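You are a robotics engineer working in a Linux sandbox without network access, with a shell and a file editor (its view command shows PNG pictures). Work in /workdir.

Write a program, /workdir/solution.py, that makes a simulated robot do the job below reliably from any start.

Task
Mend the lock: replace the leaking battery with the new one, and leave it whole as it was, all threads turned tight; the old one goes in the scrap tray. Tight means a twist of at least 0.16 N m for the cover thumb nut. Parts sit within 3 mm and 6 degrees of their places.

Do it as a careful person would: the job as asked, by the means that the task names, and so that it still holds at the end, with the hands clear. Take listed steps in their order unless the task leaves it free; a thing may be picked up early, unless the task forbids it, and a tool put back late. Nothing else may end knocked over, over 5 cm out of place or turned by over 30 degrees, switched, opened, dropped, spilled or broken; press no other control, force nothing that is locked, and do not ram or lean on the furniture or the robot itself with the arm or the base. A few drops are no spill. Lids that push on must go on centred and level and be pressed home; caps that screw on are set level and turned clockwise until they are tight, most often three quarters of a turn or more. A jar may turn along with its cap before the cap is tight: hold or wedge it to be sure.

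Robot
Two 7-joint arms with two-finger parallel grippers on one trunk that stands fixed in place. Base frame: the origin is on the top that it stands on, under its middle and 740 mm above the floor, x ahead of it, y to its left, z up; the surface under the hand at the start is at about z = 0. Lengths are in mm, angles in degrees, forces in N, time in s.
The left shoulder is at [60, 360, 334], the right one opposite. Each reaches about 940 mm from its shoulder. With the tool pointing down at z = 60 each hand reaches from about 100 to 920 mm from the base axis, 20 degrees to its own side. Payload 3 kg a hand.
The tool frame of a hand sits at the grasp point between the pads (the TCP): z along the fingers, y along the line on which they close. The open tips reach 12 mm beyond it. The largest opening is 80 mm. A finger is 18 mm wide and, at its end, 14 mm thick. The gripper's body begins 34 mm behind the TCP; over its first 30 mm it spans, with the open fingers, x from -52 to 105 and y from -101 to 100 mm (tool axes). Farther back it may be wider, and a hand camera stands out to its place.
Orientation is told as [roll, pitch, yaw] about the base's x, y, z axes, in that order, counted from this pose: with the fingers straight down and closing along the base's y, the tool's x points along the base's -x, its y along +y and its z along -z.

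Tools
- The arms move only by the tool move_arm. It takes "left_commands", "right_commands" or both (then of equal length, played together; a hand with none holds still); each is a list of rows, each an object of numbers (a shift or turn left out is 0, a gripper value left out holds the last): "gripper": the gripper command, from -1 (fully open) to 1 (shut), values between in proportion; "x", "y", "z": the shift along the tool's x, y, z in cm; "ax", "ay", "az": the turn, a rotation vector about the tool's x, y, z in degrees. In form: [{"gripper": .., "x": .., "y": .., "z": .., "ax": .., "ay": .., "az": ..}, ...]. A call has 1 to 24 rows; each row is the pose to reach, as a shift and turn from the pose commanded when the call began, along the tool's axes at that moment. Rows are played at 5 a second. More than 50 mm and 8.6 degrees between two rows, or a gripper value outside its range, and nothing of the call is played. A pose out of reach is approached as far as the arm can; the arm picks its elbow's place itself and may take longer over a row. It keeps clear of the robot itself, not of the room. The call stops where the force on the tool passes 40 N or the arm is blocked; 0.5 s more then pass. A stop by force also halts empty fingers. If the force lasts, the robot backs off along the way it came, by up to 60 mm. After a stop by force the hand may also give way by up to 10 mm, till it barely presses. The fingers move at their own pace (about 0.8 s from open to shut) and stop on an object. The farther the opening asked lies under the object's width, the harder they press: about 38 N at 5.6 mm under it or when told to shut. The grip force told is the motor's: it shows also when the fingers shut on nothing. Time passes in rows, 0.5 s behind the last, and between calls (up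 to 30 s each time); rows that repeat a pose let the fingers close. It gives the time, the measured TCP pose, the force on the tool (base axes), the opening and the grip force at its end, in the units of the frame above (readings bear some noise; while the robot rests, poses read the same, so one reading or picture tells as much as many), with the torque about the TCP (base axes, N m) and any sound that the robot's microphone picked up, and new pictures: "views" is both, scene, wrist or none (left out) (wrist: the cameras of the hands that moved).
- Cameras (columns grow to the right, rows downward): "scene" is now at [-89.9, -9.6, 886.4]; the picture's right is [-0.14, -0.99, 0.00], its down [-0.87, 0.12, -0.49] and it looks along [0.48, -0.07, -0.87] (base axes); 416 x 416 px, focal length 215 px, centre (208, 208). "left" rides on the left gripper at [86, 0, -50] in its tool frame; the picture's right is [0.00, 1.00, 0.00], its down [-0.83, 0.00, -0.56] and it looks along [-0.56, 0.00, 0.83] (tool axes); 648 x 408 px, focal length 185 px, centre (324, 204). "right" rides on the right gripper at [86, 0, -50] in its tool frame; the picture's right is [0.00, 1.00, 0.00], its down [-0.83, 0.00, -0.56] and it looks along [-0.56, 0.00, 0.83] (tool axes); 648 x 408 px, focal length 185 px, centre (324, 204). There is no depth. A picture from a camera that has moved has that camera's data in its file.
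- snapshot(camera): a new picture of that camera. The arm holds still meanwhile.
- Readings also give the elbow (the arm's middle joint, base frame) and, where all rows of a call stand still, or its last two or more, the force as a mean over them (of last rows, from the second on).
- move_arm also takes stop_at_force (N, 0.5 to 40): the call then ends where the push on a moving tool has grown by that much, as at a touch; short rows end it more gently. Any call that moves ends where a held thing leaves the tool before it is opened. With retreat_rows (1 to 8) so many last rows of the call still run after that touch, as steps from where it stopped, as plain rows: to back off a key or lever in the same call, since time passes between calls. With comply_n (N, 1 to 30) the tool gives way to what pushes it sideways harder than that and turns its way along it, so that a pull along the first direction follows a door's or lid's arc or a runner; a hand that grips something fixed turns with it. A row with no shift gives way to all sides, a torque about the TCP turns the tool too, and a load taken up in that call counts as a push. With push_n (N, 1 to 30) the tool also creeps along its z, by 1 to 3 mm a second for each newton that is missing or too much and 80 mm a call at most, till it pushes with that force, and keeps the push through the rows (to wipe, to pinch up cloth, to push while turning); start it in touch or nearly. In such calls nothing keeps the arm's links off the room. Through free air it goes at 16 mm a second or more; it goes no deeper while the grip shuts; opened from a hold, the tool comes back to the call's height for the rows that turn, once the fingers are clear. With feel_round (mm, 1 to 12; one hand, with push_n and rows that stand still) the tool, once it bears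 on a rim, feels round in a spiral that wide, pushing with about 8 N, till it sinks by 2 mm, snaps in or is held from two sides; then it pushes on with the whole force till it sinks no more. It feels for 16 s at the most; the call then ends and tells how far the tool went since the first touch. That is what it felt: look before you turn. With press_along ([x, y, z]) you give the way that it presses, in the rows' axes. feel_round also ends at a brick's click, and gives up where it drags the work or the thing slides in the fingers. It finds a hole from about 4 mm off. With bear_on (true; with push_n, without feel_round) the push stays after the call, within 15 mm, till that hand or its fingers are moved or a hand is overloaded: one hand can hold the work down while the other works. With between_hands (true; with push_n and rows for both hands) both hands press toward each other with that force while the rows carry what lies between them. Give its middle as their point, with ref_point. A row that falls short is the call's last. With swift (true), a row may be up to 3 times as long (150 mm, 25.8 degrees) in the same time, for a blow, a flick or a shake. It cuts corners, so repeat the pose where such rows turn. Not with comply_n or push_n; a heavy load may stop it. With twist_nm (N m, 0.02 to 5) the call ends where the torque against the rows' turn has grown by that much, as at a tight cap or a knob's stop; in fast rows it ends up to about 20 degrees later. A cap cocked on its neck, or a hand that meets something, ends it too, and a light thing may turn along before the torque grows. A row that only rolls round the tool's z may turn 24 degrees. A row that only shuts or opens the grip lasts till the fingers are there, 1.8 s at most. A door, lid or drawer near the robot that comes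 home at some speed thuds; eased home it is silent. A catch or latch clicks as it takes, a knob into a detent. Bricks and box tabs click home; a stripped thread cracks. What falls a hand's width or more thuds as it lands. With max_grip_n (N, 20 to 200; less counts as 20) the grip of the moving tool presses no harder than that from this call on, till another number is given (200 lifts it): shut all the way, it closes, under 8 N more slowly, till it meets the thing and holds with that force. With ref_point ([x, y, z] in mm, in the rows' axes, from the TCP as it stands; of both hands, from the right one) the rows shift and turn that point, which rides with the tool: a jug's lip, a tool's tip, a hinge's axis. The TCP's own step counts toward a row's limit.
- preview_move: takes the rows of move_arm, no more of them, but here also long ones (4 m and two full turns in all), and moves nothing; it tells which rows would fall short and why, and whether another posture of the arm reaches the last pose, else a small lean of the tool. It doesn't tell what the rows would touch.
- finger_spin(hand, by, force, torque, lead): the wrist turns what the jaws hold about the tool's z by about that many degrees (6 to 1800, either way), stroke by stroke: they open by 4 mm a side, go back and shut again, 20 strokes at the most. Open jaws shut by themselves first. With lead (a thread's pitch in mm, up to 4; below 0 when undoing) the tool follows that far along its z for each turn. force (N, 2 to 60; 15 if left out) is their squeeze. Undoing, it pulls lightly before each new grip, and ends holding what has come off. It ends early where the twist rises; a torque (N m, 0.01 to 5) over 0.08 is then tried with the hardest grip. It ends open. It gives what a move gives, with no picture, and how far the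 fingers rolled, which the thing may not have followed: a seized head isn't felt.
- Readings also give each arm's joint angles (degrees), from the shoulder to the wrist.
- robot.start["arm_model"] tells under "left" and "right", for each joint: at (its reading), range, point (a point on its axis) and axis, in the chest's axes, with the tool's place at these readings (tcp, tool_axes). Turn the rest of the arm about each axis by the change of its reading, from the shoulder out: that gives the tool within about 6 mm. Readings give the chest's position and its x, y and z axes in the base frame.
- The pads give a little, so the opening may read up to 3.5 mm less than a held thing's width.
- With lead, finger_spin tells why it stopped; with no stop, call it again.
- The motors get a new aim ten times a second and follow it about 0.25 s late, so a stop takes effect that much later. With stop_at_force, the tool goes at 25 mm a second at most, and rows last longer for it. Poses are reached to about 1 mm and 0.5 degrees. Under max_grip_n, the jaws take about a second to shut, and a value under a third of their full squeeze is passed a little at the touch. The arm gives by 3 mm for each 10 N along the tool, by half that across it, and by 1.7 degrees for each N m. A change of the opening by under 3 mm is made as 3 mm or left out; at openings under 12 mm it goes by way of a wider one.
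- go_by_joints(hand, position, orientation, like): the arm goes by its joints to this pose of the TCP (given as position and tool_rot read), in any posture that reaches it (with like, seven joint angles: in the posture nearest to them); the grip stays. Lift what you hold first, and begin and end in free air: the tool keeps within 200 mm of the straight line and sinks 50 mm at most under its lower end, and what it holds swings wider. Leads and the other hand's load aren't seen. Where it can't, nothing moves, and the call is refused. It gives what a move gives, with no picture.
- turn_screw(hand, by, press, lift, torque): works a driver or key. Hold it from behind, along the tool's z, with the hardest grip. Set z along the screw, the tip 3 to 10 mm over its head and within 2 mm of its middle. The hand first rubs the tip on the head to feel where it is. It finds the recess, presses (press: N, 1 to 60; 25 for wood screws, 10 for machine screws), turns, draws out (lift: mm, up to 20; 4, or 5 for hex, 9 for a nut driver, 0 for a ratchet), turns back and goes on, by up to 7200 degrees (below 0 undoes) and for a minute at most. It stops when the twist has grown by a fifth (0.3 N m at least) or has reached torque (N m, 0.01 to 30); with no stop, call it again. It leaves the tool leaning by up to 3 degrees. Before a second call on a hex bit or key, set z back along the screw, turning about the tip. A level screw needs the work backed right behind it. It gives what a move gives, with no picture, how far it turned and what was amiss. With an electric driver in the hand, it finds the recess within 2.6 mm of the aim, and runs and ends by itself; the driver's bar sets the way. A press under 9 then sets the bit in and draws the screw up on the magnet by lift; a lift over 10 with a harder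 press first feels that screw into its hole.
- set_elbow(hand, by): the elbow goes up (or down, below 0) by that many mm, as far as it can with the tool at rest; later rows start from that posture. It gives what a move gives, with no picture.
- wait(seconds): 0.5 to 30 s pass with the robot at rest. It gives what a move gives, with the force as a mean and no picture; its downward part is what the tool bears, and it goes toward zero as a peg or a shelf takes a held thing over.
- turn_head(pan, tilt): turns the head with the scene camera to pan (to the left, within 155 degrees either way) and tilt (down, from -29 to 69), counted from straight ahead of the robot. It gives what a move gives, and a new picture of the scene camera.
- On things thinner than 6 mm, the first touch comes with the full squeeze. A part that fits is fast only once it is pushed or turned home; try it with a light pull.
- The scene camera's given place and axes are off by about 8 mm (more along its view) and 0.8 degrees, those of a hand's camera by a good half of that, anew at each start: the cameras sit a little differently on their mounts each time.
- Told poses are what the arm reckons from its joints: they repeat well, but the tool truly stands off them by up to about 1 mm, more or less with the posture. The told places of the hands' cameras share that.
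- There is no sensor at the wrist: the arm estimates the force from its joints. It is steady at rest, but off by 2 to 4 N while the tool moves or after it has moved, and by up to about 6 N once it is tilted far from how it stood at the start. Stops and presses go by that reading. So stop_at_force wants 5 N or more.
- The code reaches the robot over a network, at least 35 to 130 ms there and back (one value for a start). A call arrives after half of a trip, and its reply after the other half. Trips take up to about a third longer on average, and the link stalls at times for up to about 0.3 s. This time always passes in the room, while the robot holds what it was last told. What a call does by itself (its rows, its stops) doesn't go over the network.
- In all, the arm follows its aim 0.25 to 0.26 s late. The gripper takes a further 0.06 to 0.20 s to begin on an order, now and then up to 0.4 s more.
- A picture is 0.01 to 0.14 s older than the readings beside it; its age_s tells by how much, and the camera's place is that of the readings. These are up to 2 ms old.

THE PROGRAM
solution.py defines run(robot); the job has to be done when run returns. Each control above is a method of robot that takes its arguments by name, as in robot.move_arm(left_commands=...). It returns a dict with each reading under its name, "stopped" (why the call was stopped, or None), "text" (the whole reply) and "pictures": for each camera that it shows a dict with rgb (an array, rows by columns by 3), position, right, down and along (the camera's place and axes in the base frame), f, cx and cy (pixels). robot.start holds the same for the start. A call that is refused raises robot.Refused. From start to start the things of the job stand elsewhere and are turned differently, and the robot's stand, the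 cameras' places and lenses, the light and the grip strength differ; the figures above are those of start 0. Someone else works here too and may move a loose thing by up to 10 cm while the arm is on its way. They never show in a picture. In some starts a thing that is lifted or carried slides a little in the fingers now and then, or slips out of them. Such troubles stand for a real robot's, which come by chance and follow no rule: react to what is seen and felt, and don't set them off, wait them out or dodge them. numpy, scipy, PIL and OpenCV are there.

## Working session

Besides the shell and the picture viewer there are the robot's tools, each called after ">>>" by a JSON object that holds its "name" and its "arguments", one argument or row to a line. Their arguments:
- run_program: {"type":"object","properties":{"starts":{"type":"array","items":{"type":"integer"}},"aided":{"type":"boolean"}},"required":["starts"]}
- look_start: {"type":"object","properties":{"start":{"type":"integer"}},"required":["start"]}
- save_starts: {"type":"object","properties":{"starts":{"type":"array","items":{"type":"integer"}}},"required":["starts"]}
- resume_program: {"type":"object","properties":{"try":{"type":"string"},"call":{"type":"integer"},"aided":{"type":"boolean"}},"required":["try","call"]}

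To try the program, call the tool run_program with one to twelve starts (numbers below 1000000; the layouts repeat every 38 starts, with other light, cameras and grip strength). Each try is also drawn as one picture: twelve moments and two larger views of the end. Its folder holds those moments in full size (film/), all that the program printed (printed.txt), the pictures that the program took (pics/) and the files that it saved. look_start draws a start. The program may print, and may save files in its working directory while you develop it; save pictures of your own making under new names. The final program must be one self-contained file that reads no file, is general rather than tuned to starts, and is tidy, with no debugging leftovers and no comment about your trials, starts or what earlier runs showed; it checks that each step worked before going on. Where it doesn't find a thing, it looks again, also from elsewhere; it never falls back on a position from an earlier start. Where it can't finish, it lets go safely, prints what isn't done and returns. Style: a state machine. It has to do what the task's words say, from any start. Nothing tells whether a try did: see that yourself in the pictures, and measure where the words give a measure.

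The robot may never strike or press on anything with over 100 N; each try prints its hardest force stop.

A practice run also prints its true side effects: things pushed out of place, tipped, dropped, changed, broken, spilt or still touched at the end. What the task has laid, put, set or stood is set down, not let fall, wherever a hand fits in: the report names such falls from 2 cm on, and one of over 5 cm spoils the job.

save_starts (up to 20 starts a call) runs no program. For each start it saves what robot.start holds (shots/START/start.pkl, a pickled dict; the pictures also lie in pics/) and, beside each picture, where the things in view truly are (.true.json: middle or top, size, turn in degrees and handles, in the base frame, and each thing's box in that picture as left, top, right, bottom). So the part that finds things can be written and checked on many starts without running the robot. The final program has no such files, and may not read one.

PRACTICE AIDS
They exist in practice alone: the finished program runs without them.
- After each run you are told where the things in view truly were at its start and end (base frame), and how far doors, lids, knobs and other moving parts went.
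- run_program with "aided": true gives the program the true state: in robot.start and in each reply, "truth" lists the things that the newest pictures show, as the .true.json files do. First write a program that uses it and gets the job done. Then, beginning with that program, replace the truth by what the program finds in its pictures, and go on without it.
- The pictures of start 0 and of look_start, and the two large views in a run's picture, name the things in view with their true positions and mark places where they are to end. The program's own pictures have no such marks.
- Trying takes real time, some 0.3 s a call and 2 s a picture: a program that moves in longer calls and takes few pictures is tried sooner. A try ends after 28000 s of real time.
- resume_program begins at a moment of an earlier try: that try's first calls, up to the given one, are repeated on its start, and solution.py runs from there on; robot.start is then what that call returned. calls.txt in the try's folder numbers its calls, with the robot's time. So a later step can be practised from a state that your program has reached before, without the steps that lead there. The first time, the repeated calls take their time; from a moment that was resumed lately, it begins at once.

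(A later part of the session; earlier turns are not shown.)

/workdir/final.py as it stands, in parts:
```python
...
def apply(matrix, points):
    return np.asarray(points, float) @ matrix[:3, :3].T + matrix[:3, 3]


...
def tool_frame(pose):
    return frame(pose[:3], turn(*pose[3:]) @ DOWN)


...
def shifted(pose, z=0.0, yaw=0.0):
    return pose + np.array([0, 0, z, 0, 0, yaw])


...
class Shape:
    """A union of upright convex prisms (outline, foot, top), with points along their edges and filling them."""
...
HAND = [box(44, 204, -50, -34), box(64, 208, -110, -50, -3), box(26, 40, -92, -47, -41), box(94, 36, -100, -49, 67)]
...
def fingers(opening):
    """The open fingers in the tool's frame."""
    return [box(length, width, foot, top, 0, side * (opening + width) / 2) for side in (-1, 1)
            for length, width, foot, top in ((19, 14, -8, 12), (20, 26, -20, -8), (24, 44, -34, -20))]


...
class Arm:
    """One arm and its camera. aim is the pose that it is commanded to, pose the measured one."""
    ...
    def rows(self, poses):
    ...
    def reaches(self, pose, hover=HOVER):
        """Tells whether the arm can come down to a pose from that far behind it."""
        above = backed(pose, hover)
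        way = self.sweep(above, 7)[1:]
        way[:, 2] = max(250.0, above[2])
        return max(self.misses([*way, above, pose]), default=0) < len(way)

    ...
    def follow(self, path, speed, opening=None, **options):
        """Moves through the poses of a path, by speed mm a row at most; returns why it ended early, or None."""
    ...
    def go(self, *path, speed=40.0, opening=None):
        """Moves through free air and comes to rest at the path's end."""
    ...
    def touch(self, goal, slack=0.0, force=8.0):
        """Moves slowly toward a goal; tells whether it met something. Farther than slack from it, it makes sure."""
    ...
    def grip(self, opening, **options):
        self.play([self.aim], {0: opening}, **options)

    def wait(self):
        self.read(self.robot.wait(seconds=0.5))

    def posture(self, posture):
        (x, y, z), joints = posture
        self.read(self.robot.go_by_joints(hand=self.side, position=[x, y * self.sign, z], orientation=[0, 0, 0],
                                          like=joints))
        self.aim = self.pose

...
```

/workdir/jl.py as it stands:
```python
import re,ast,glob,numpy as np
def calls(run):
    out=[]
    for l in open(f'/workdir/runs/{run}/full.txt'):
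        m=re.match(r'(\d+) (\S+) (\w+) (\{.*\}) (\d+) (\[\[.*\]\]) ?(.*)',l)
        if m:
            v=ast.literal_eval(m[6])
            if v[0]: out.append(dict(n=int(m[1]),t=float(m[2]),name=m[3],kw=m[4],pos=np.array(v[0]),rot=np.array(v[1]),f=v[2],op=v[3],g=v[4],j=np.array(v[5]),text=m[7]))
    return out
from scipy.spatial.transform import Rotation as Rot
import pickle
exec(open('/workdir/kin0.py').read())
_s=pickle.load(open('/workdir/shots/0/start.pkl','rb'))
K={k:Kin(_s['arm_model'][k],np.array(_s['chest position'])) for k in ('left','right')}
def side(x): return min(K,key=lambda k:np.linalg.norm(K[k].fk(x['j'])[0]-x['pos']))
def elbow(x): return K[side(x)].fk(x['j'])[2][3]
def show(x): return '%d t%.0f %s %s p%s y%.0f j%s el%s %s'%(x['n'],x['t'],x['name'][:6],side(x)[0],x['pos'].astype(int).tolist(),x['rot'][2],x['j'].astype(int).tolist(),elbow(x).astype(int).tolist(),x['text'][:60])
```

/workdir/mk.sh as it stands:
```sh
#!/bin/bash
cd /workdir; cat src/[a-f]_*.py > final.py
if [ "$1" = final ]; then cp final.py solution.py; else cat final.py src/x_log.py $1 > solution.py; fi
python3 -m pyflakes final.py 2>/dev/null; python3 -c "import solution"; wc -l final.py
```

View /workdir/v/a.png

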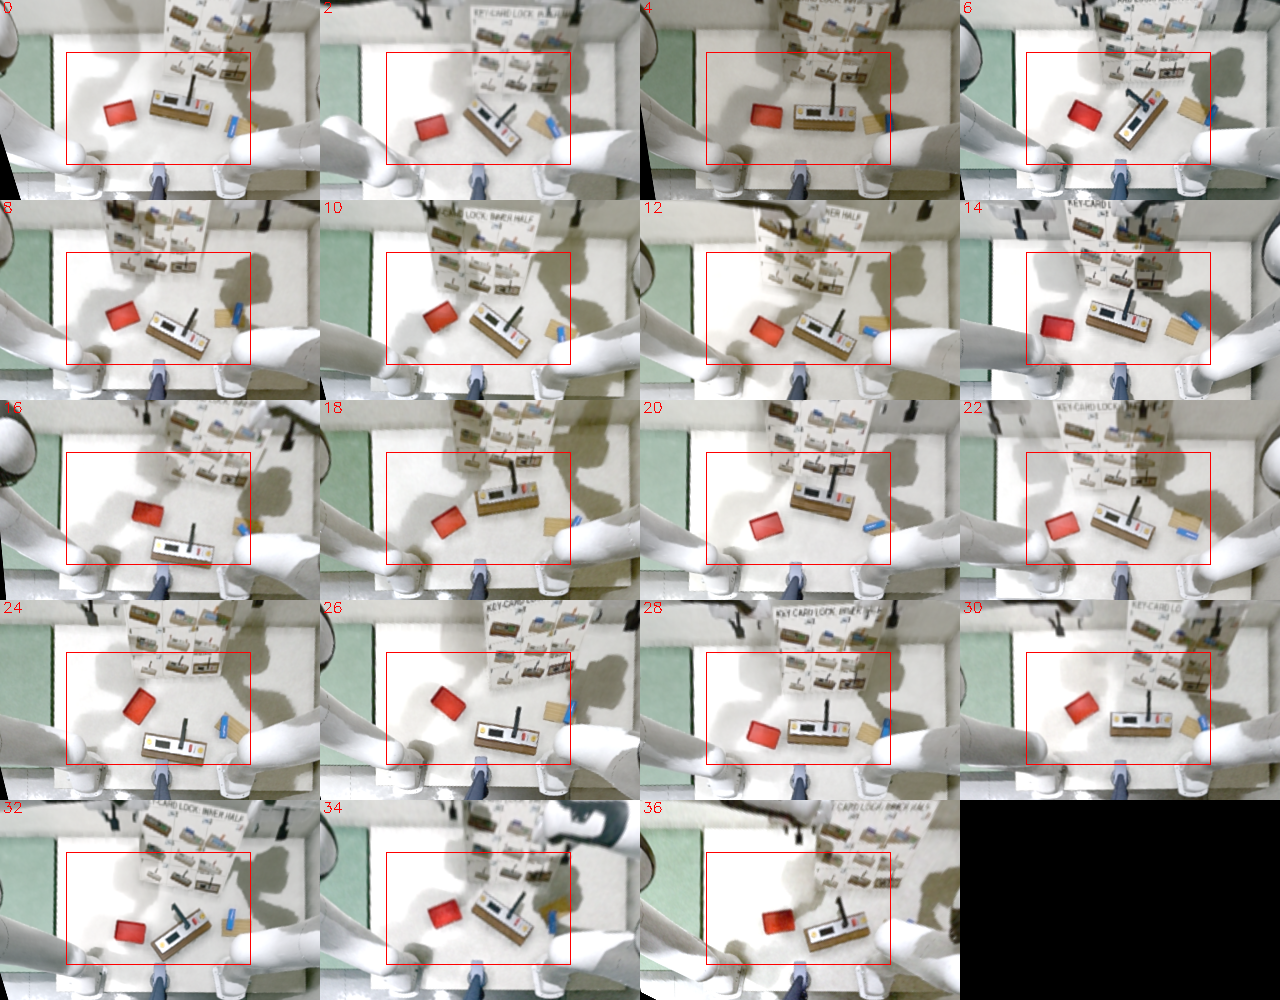

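```bash
cd /workdir && cat > src/x_e2.py <<'E'

def run(robot):
    L=Arm(robot,'left'); log=open('log.txt','w')
    def say(*a): print(*a,file=log,flush=True)
    def txt(r): return ' | '.join(l for l in r['text'].split('\n') if not l.startswith(('left_','right_','chest','head','t:','stops')) and 'joints allow' not in l)[:170]
    say(L.pose,L.joints)
    for d in ([0,0,8],[0,0,20],[0,0,45],[0,0,100],[8,2,0],[20,5,0],[45,10,0],[30,8,30],[0,20,0],[0,-20,0],[-10,0,0],[0,0,-20]):
        p=L.aim+np.r_[d,0,0,0]
        say(d,txt(robot.preview_move(left_commands=L.rows([p]))))
    say('go',L.follow(L.aim+np.r_[50,12,30,0,0,0],25.0),L.pose)
    say('go',L.follow(L.aim+np.r_[50,100,150,0,0,0],25.0),L.pose)
    L.posture(L.READY); L.grip(25)
    for pitch,yaw in ((50,0),(54,0),(58,0),(63,0),(-27,70),(-31,70),(-35,70)):
        goal=np.array([500.,400,60,0,pitch,yaw])
        say('reach',L.reaches(goal))
        L.go(np.r_[goal[:2],150,L.aim[3:]],shifted(goal,90),goal)
        L.touch(shifted(goal,-55),slack=0); L.wait()
        r=robot.wait(seconds=.5)
        pts=apply(tool_frame(L.pose),Shape(*HAND,*fingers(25)).points)
        say(pitch,np.round(L.pose,1),r['left_contact_force'],r['left_moment'],L.joints,'model low %.1f'%pts[:,2].min(),txt(r))
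        L.go(shifted(L.aim,60))
E
./mk.sh src/x_e2.py
```

```text
1422 final.py
```

>>> {"name": "resume_program", "arguments": {
  "try": "021_start22",
  "call": 120,
  "aided": true
}}

```text
start 22: the program crashed; ended at 199 s after 18 calls; force stops 0; side effects: none; picture: runs/022_start22/film.png
truly, at the start (base frame, mm): door lock middle [258.0, -2.0, 48.0], turned -112.0 degrees; new battery middle [230.0, -317.0, 13.0], turned 71.0 degrees; lock cover middle [258.0, -2.0, 55.0], turned -112.0 degrees; door lever middle [296.0, -45.0, 95.0], turned -112.0 degrees; lock scrap top [256.0, 293.0, 4.0], turned -68.0 degrees; leaflet middle [543.0, 40.0, 133.0], turned -88.0 degrees; scrap tray middle [256.0, 293.0, 15.0], turned -68.0 degrees
truly, at the end (base frame, mm): door lock middle [258.0, -2.0, 48.0], turned -112.0 degrees; new battery middle [225.0, -319.0, 12.0], turned 58.0 degrees; lock cover middle [258.0, -2.0, 55.0], turned -112.0 degrees; door lever middle [296.0, -45.0, 95.0], turned -112.0 degrees; lock scrap top [256.0, 293.0, 4.0], turned -68.0 degrees; scrap tray middle [256.0, 293.0, 15.0], turned -68.0 degrees; leaflet middle [543.0, 40.0, 133.0], turned -88.0 degrees
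Traceback (most recent call last):
  File "solution.py", line 1507, in run
    L.go(np.r_[goal[:2],150,L.aim[3:]],shifted(goal,90),goal)
    ~~~~^^^^^^^^^^^^^^^^^^^^^^^^^^^^^^^^^^^^^^^^^^^^^^^^^^^^^
  File "solution.py", line 651, in go
    raise Trouble(f"the {self.side} arm stopped: {ended}")
<run_path>.Trouble: the left arm stopped: stopped in row 14 (left hand): the arm was blocked (hand on something outside); the commanded pose is now the measured one
```

```bash
cd /workdir && cat runs/022_start22/log.txt
```

```text
[ 2.242e+02 -3.195e+02  6.430e+01  1.000e-01  5.000e-01 -1.216e+02] [55.0, 50.6, 26.1, 88.4, -27.8, 47.9, -29.8]
[0, 0, 8] every row is in reach
[0, 0, 20] every row is in reach
[0, 0, 45] every row is in reach
[0, 0, 100] every row is in reach
[8, 2, 0] every row is in reach
[20, 5, 0] every row is in reach
[45, 10, 0] every row is in reach
[30, 8, 30] every row is in reach
[0, 20, 0] every row is in reach
[0, -20, 0] left hand would fall short: row 1 (row 1: the arm would meet the robot's body; short by 20.0 mm and 0.0 degrees; no clear posture reaches the last pose from here; it does
[-10, 0, 0] left hand would fall short: row 1 (row 1: the arm would meet the robot's body; short by 10.0 mm and 0.0 degrees; no clear posture reaches the last pose from here; it does
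[0, 0, -20] every row is in reach
go None [ 2.743e+02 -3.074e+02  9.430e+01  1.000e-01  4.000e-01 -1.212e+02]
go None [ 3.238e+02 -2.064e+02  2.444e+02  1.000e-01  4.000e-01 -1.212e+02]
reach True
```

View /workdir/runs/022_start22/film.png

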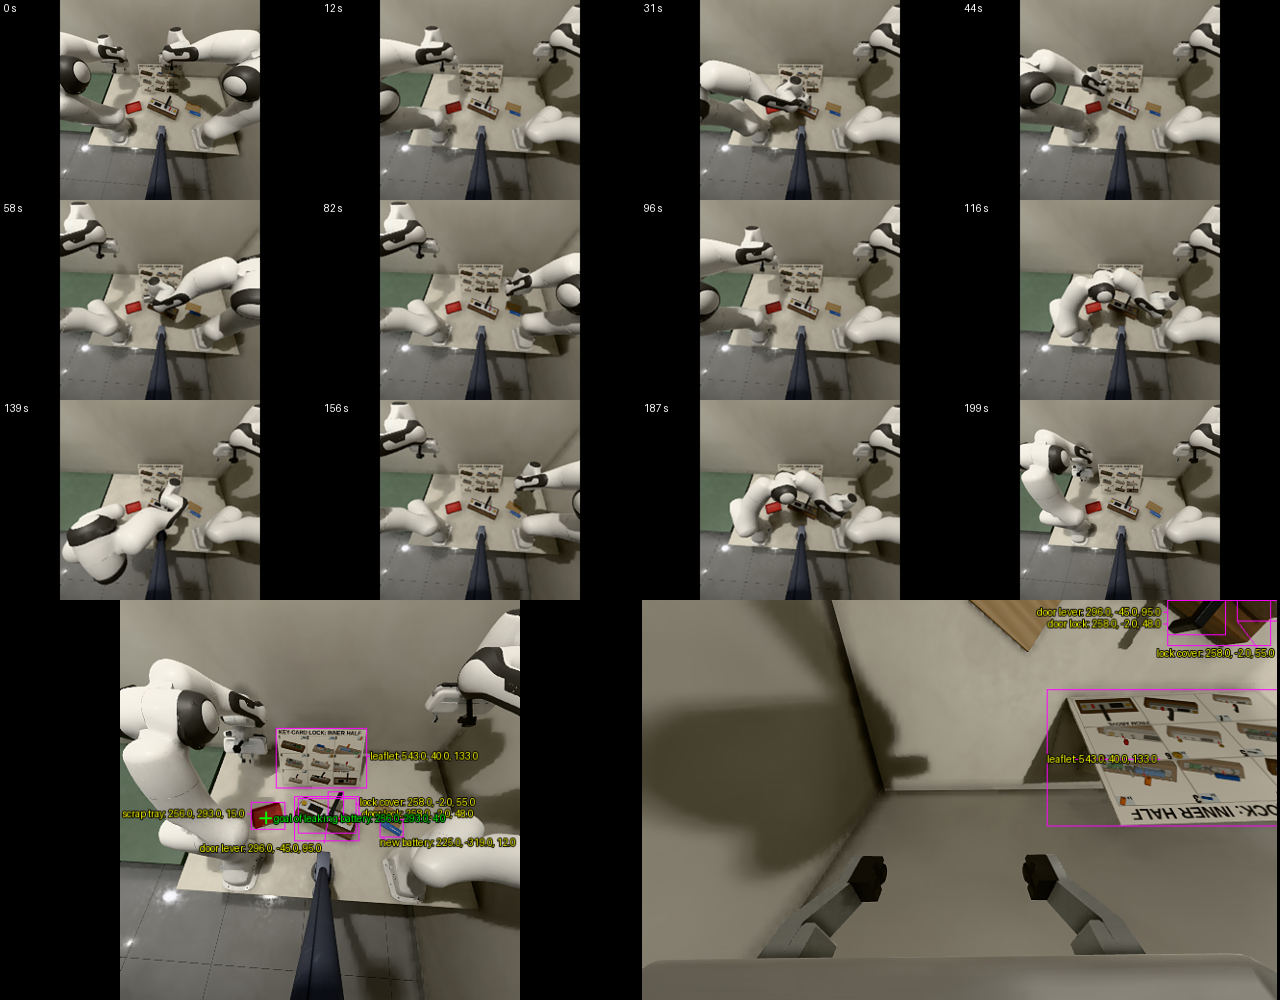

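```bash
cd /workdir && sed -i 's/goal=np.array(\[500.,400,60,0,pitch,yaw\])/goal=np.array([400. if pitch>0 else 520,420,60,0,pitch,yaw])/; /^    for d in/,+2d' src/x_e2.py && ./mk.sh src/x_e2.py
```

```text
1422 final.py
```

>>> {"name": "resume_program", "arguments": {
  "try": "021_start22",
  "call": 120,
  "aided": true
}}

```text
start 22: the program crashed; ended at 238 s after 34 calls; force stops 0; side effects: none; picture: runs/023_start22/film.png
truly, at the start (base frame, mm): door lock middle [258.0, -2.0, 48.0], turned -112.0 degrees; new battery middle [230.0, -317.0, 13.0], turned 71.0 degrees; lock cover middle [258.0, -2.0, 55.0], turned -112.0 degrees; door lever middle [296.0, -45.0, 95.0], turned -112.0 degrees; lock scrap top [256.0, 293.0, 4.0], turned -68.0 degrees; leaflet middle [543.0, 40.0, 133.0], turned -88.0 degrees; scrap tray middle [256.0, 293.0, 15.0], turned -68.0 degrees
truly, at the end (base frame, mm): door lock middle [258.0, -2.0, 48.0], turned -112.0 degrees; new battery middle [225.0, -319.0, 12.0], turned 58.0 degrees; lock cover middle [258.0, -2.0, 55.0], turned -112.0 degrees; door lever middle [296.0, -45.0, 95.0], turned -112.0 degrees; lock scrap top [256.0, 293.0, 4.0], turned -68.0 degrees; scrap tray middle [256.0, 293.0, 15.0], turned -68.0 degrees; leaflet middle [543.0, 40.0, 133.0], turned -88.0 degrees
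Traceback (most recent call last):
  File "solution.py", line 1504, in run
    L.go(np.r_[goal[:2],150,L.aim[3:]],shifted(goal,90),goal)
    ~~~~^^^^^^^^^^^^^^^^^^^^^^^^^^^^^^^^^^^^^^^^^^^^^^^^^^^^^
  File "solution.py", line 651, in go
    raise Trouble(f"the {self.side} arm stopped: {ended}")
<run_path>.Trouble: the left arm stopped: stopped in row 4 (left hand): the arm was blocked (hand on something outside); the commanded pose is now the measured one
```

```bash
cd /workdir && cat runs/023_start22/log.txt | cut -c1-330
```

```text
[ 2.242e+02 -3.195e+02  6.430e+01  1.000e-01  5.000e-01 -1.216e+02] [55.0, 50.6, 26.1, 88.4, -27.8, 47.9, -29.8]
go None [ 2.741e+02 -3.067e+02  9.440e+01  1.000e-01  4.000e-01 -1.213e+02]
go None [ 3.236e+02 -2.068e+02  2.440e+02  1.000e-01  4.000e-01 -1.212e+02]
reach True
50 [4.012e+02 4.194e+02 1.480e+01 0.000e+00 4.970e+01 1.000e-01] [-1.8, -1.3, 2.9] [-0.03, -0.38, 0.03] [-1.9, 33.5, -4.9, 127.7, -3.0, 68.3, -4.8] model low -0.2 
reach True
54 [ 4.013e+02  4.195e+02  1.550e+01 -2.000e-01  5.370e+01 -2.000e-01] [0.3, -1.6, 2.8] [0.04, -0.21, -0.19] [-2.0, 35.9, -4.7, 124.4, -3.1, 73.2, -4.9] model low -0.2 
reach True
58 [4.011e+02 4.197e+02 1.990e+01 2.000e-01 5.760e+01 1.000e-01] [0.1, -0.8, 4.2] [-0.18, -0.25, 0.09] [-1.9, 37.7, -4.6, 121.6, -3.4, 78.2, -4.6] model low -0.5 
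reach True
63 [ 4.006e+02  4.197e+02  2.580e+01 -1.000e-01  6.280e+01 -2.000e-01] [-0.6, -2.6, 3.9] [-0.12, -0.28, -0.32] [-1.9, 40.1, -4.5, 117.9, -3.5, 84.6, -4.8] model low -0.8 
reach True
```

```bash
cd /workdir && sed -i 's/for pitch,yaw in ((50,0),(54,0),(58,0),(63,0),(-27,70),(-31,70),(-35,70)):/for pitch,yaw in ((-27,70),(-31,70),(-35,70),(-40,70)):/' src/x_e2.py && ./mk.sh src/x_e2.py
```

```text
1422 final.py
```

>>> {"name": "resume_program", "arguments": {
  "try": "021_start22",
  "call": 120,
  "aided": true
}}

```text
start 22: the program ran to its end; ended at 238 s after 32 calls; force stops 0; side effects: none; picture: runs/024_start22/film.png
truly, at the start (base frame, mm): door lock middle [258.0, -2.0, 48.0], turned -112.0 degrees; new battery middle [230.0, -317.0, 13.0], turned 71.0 degrees; lock cover middle [258.0, -2.0, 55.0], turned -112.0 degrees; door lever middle [296.0, -45.0, 95.0], turned -112.0 degrees; lock scrap top [256.0, 293.0, 4.0], turned -68.0 degrees; leaflet middle [543.0, 40.0, 133.0], turned -88.0 degrees; scrap tray middle [256.0, 293.0, 15.0], turned -68.0 degrees
truly, at the end (base frame, mm): door lock middle [258.0, -2.0, 48.0], turned -112.0 degrees; new battery middle [225.0, -319.0, 12.0], turned 58.0 degrees; lock cover middle [258.0, -2.0, 55.0], turned -112.0 degrees; door lever middle [296.0, -45.0, 95.0], turned -112.0 degrees; lock scrap top [256.0, 293.0, 4.0], turned -68.0 degrees; scrap tray middle [256.0, 293.0, 15.0], turned -68.0 degrees; leaflet middle [543.0, 40.0, 133.0], turned -88.0 degrees
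```

```bash
cd /workdir && cat runs/024_start22/log.txt | cut -c1-330
```

```text
[ 2.242e+02 -3.195e+02  6.430e+01  1.000e-01  5.000e-01 -1.216e+02] [55.0, 50.6, 26.1, 88.4, -27.8, 47.9, -29.8]
go None [ 2.738e+02 -3.067e+02  9.370e+01  1.000e-01  4.000e-01 -1.213e+02]
go None [ 3.237e+02 -2.067e+02  2.444e+02  1.000e-01  4.000e-01 -1.212e+02]
reach True
-27 [520.6 420.8  14.9   0.  -26.8  70.2] [1.7, -2.4, 0.8] [0.43, 0.17, 0.29] [45.8, 39.2, -44.7, 144.9, -18.5, -0.2, 98.3] model low -0.1 
reach True
-31 [ 5.205e+02  4.204e+02  1.530e+01 -3.000e-01 -3.100e+01  7.030e+01] [0.8, -2.3, -0.1] [0.26, 0.06, 0.17] [52.9, 43.8, -48.4, 145.6, -13.1, -1.4, 98.0] model low -1.5 
reach True
-35 [ 5.199e+02  4.206e+02  1.510e+01 -2.000e-01 -3.510e+01  7.020e+01] [2.4, -0.4, 0.0] [0.12, 0.16, 0.21] [58.4, 48.1, -51.1, 145.7, -10.5, -1.4, 99.7] model low -10.4 
reach True
-40 [ 5.204e+02  4.203e+02  2.320e+01 -1.000e-01 -3.960e+01  7.010e+01] [0.4, -2.3, 1.1] [0.21, -0.03, 0.06] [64.9, 52.1, -53.7, 146.3, -3.8, -0.5, 97.7] model low -11.7 
```

```bash
cd /workdir && cp -r src old/src_021 2>/dev/null; ls old | head; git status 2>/dev/null | head -3; wc -l src/*.py | tail -1; cat t4.py | head -40
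```

```text
a_motion.py
e1.py
e10.py
e11.py
e12.py
e13.py
e2.py
e3.py
e4.py
e5.py
 1538 total
exec(open('vlib.py').read()); exec(open('jl.py').read()); exec(open('src/x_layouts.py').read())
def span(side,T):
    S=np.array([60,360*(1 if side=='left' else -1),334.]); z=T[:3,2]; F=T[:3,3]-207*z-S
    u=F*[1,1,0]; u=u-z*(u@z); u/=np.linalg.norm(u); return np.linalg.norm(F-88*u)
def nominal(side,T):
    k=K[side]; sg=1 if side=='left' else -1; az=np.degrees(np.arctan2(T[1,3]-360*sg,T[0,3]-60))
    best=None
    for j7 in (-120,0):
        q0=np.array([-az*sg,10,0,130,0,30,j7])
        def res(x):
            q=np.r_[x[:2],0,x[2:]]; p,R,_,_=k.fk(q); return np.r_[(p-T[:3,3])/200,Rot.from_matrix(R@T[:3,:3].T).as_rotvec()]
        r=least_squares(res,np.delete(q0,2),max_nfev=60)
        if best is None or r.cost<best.cost: best=r
        if r.cost<1e-6: break
    q=np.r_[best.x[:2],0,best.x[2:]]; q[6]=wrap(q[6]+45)-45
    return best.cost<1e-6,q
for n,(lk,b,tr) in enumerate(LAY):
    out=[]
    for sd in ('left','right'):
        opts=[]
        for lean,skew,yaw in itertools.product((0,15,30),(0,20,-20,35,-35),(0,180)):
            p=np.array([b[0],b[1],24+.11*lean,0,lean,b[2]+yaw+skew]); T=tool_frame(p)
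            d=[span(sd,T),span(sd,tool_frame(backed(p,70))),span(sd,tool_frame(shifted(p,70)))]
            cr=max(240-min(d[:2]),max(d[:2])-695,0); az=np.degrees(np.arctan2(b[1]-360*(1 if sd=='left' else -1),b[0]-60))
            st=abs(wrap((1 if sd=='left' else -1)*(p[5]-az)+44.5))
            opts.append((lean+2.5*abs(skew)+4*cr+3*max(st-130,0),lean,skew,yaw,np.round(d).astype(int).tolist(),T))
        o=min(opts,key=lambda o:o[0]); ok,q=nominal(sd,o[5]) if o[0]<150 else (0,np.zeros(7))
        out.append('%s c%3.0f l%d s%d d%s %s'%(sd[0],o[0],o[1],o[2],o[4],np.round(q[3:]).astype(int).tolist() if ok else '-'))
    print(n,' | '.join(out).replace(', ',' '))
```

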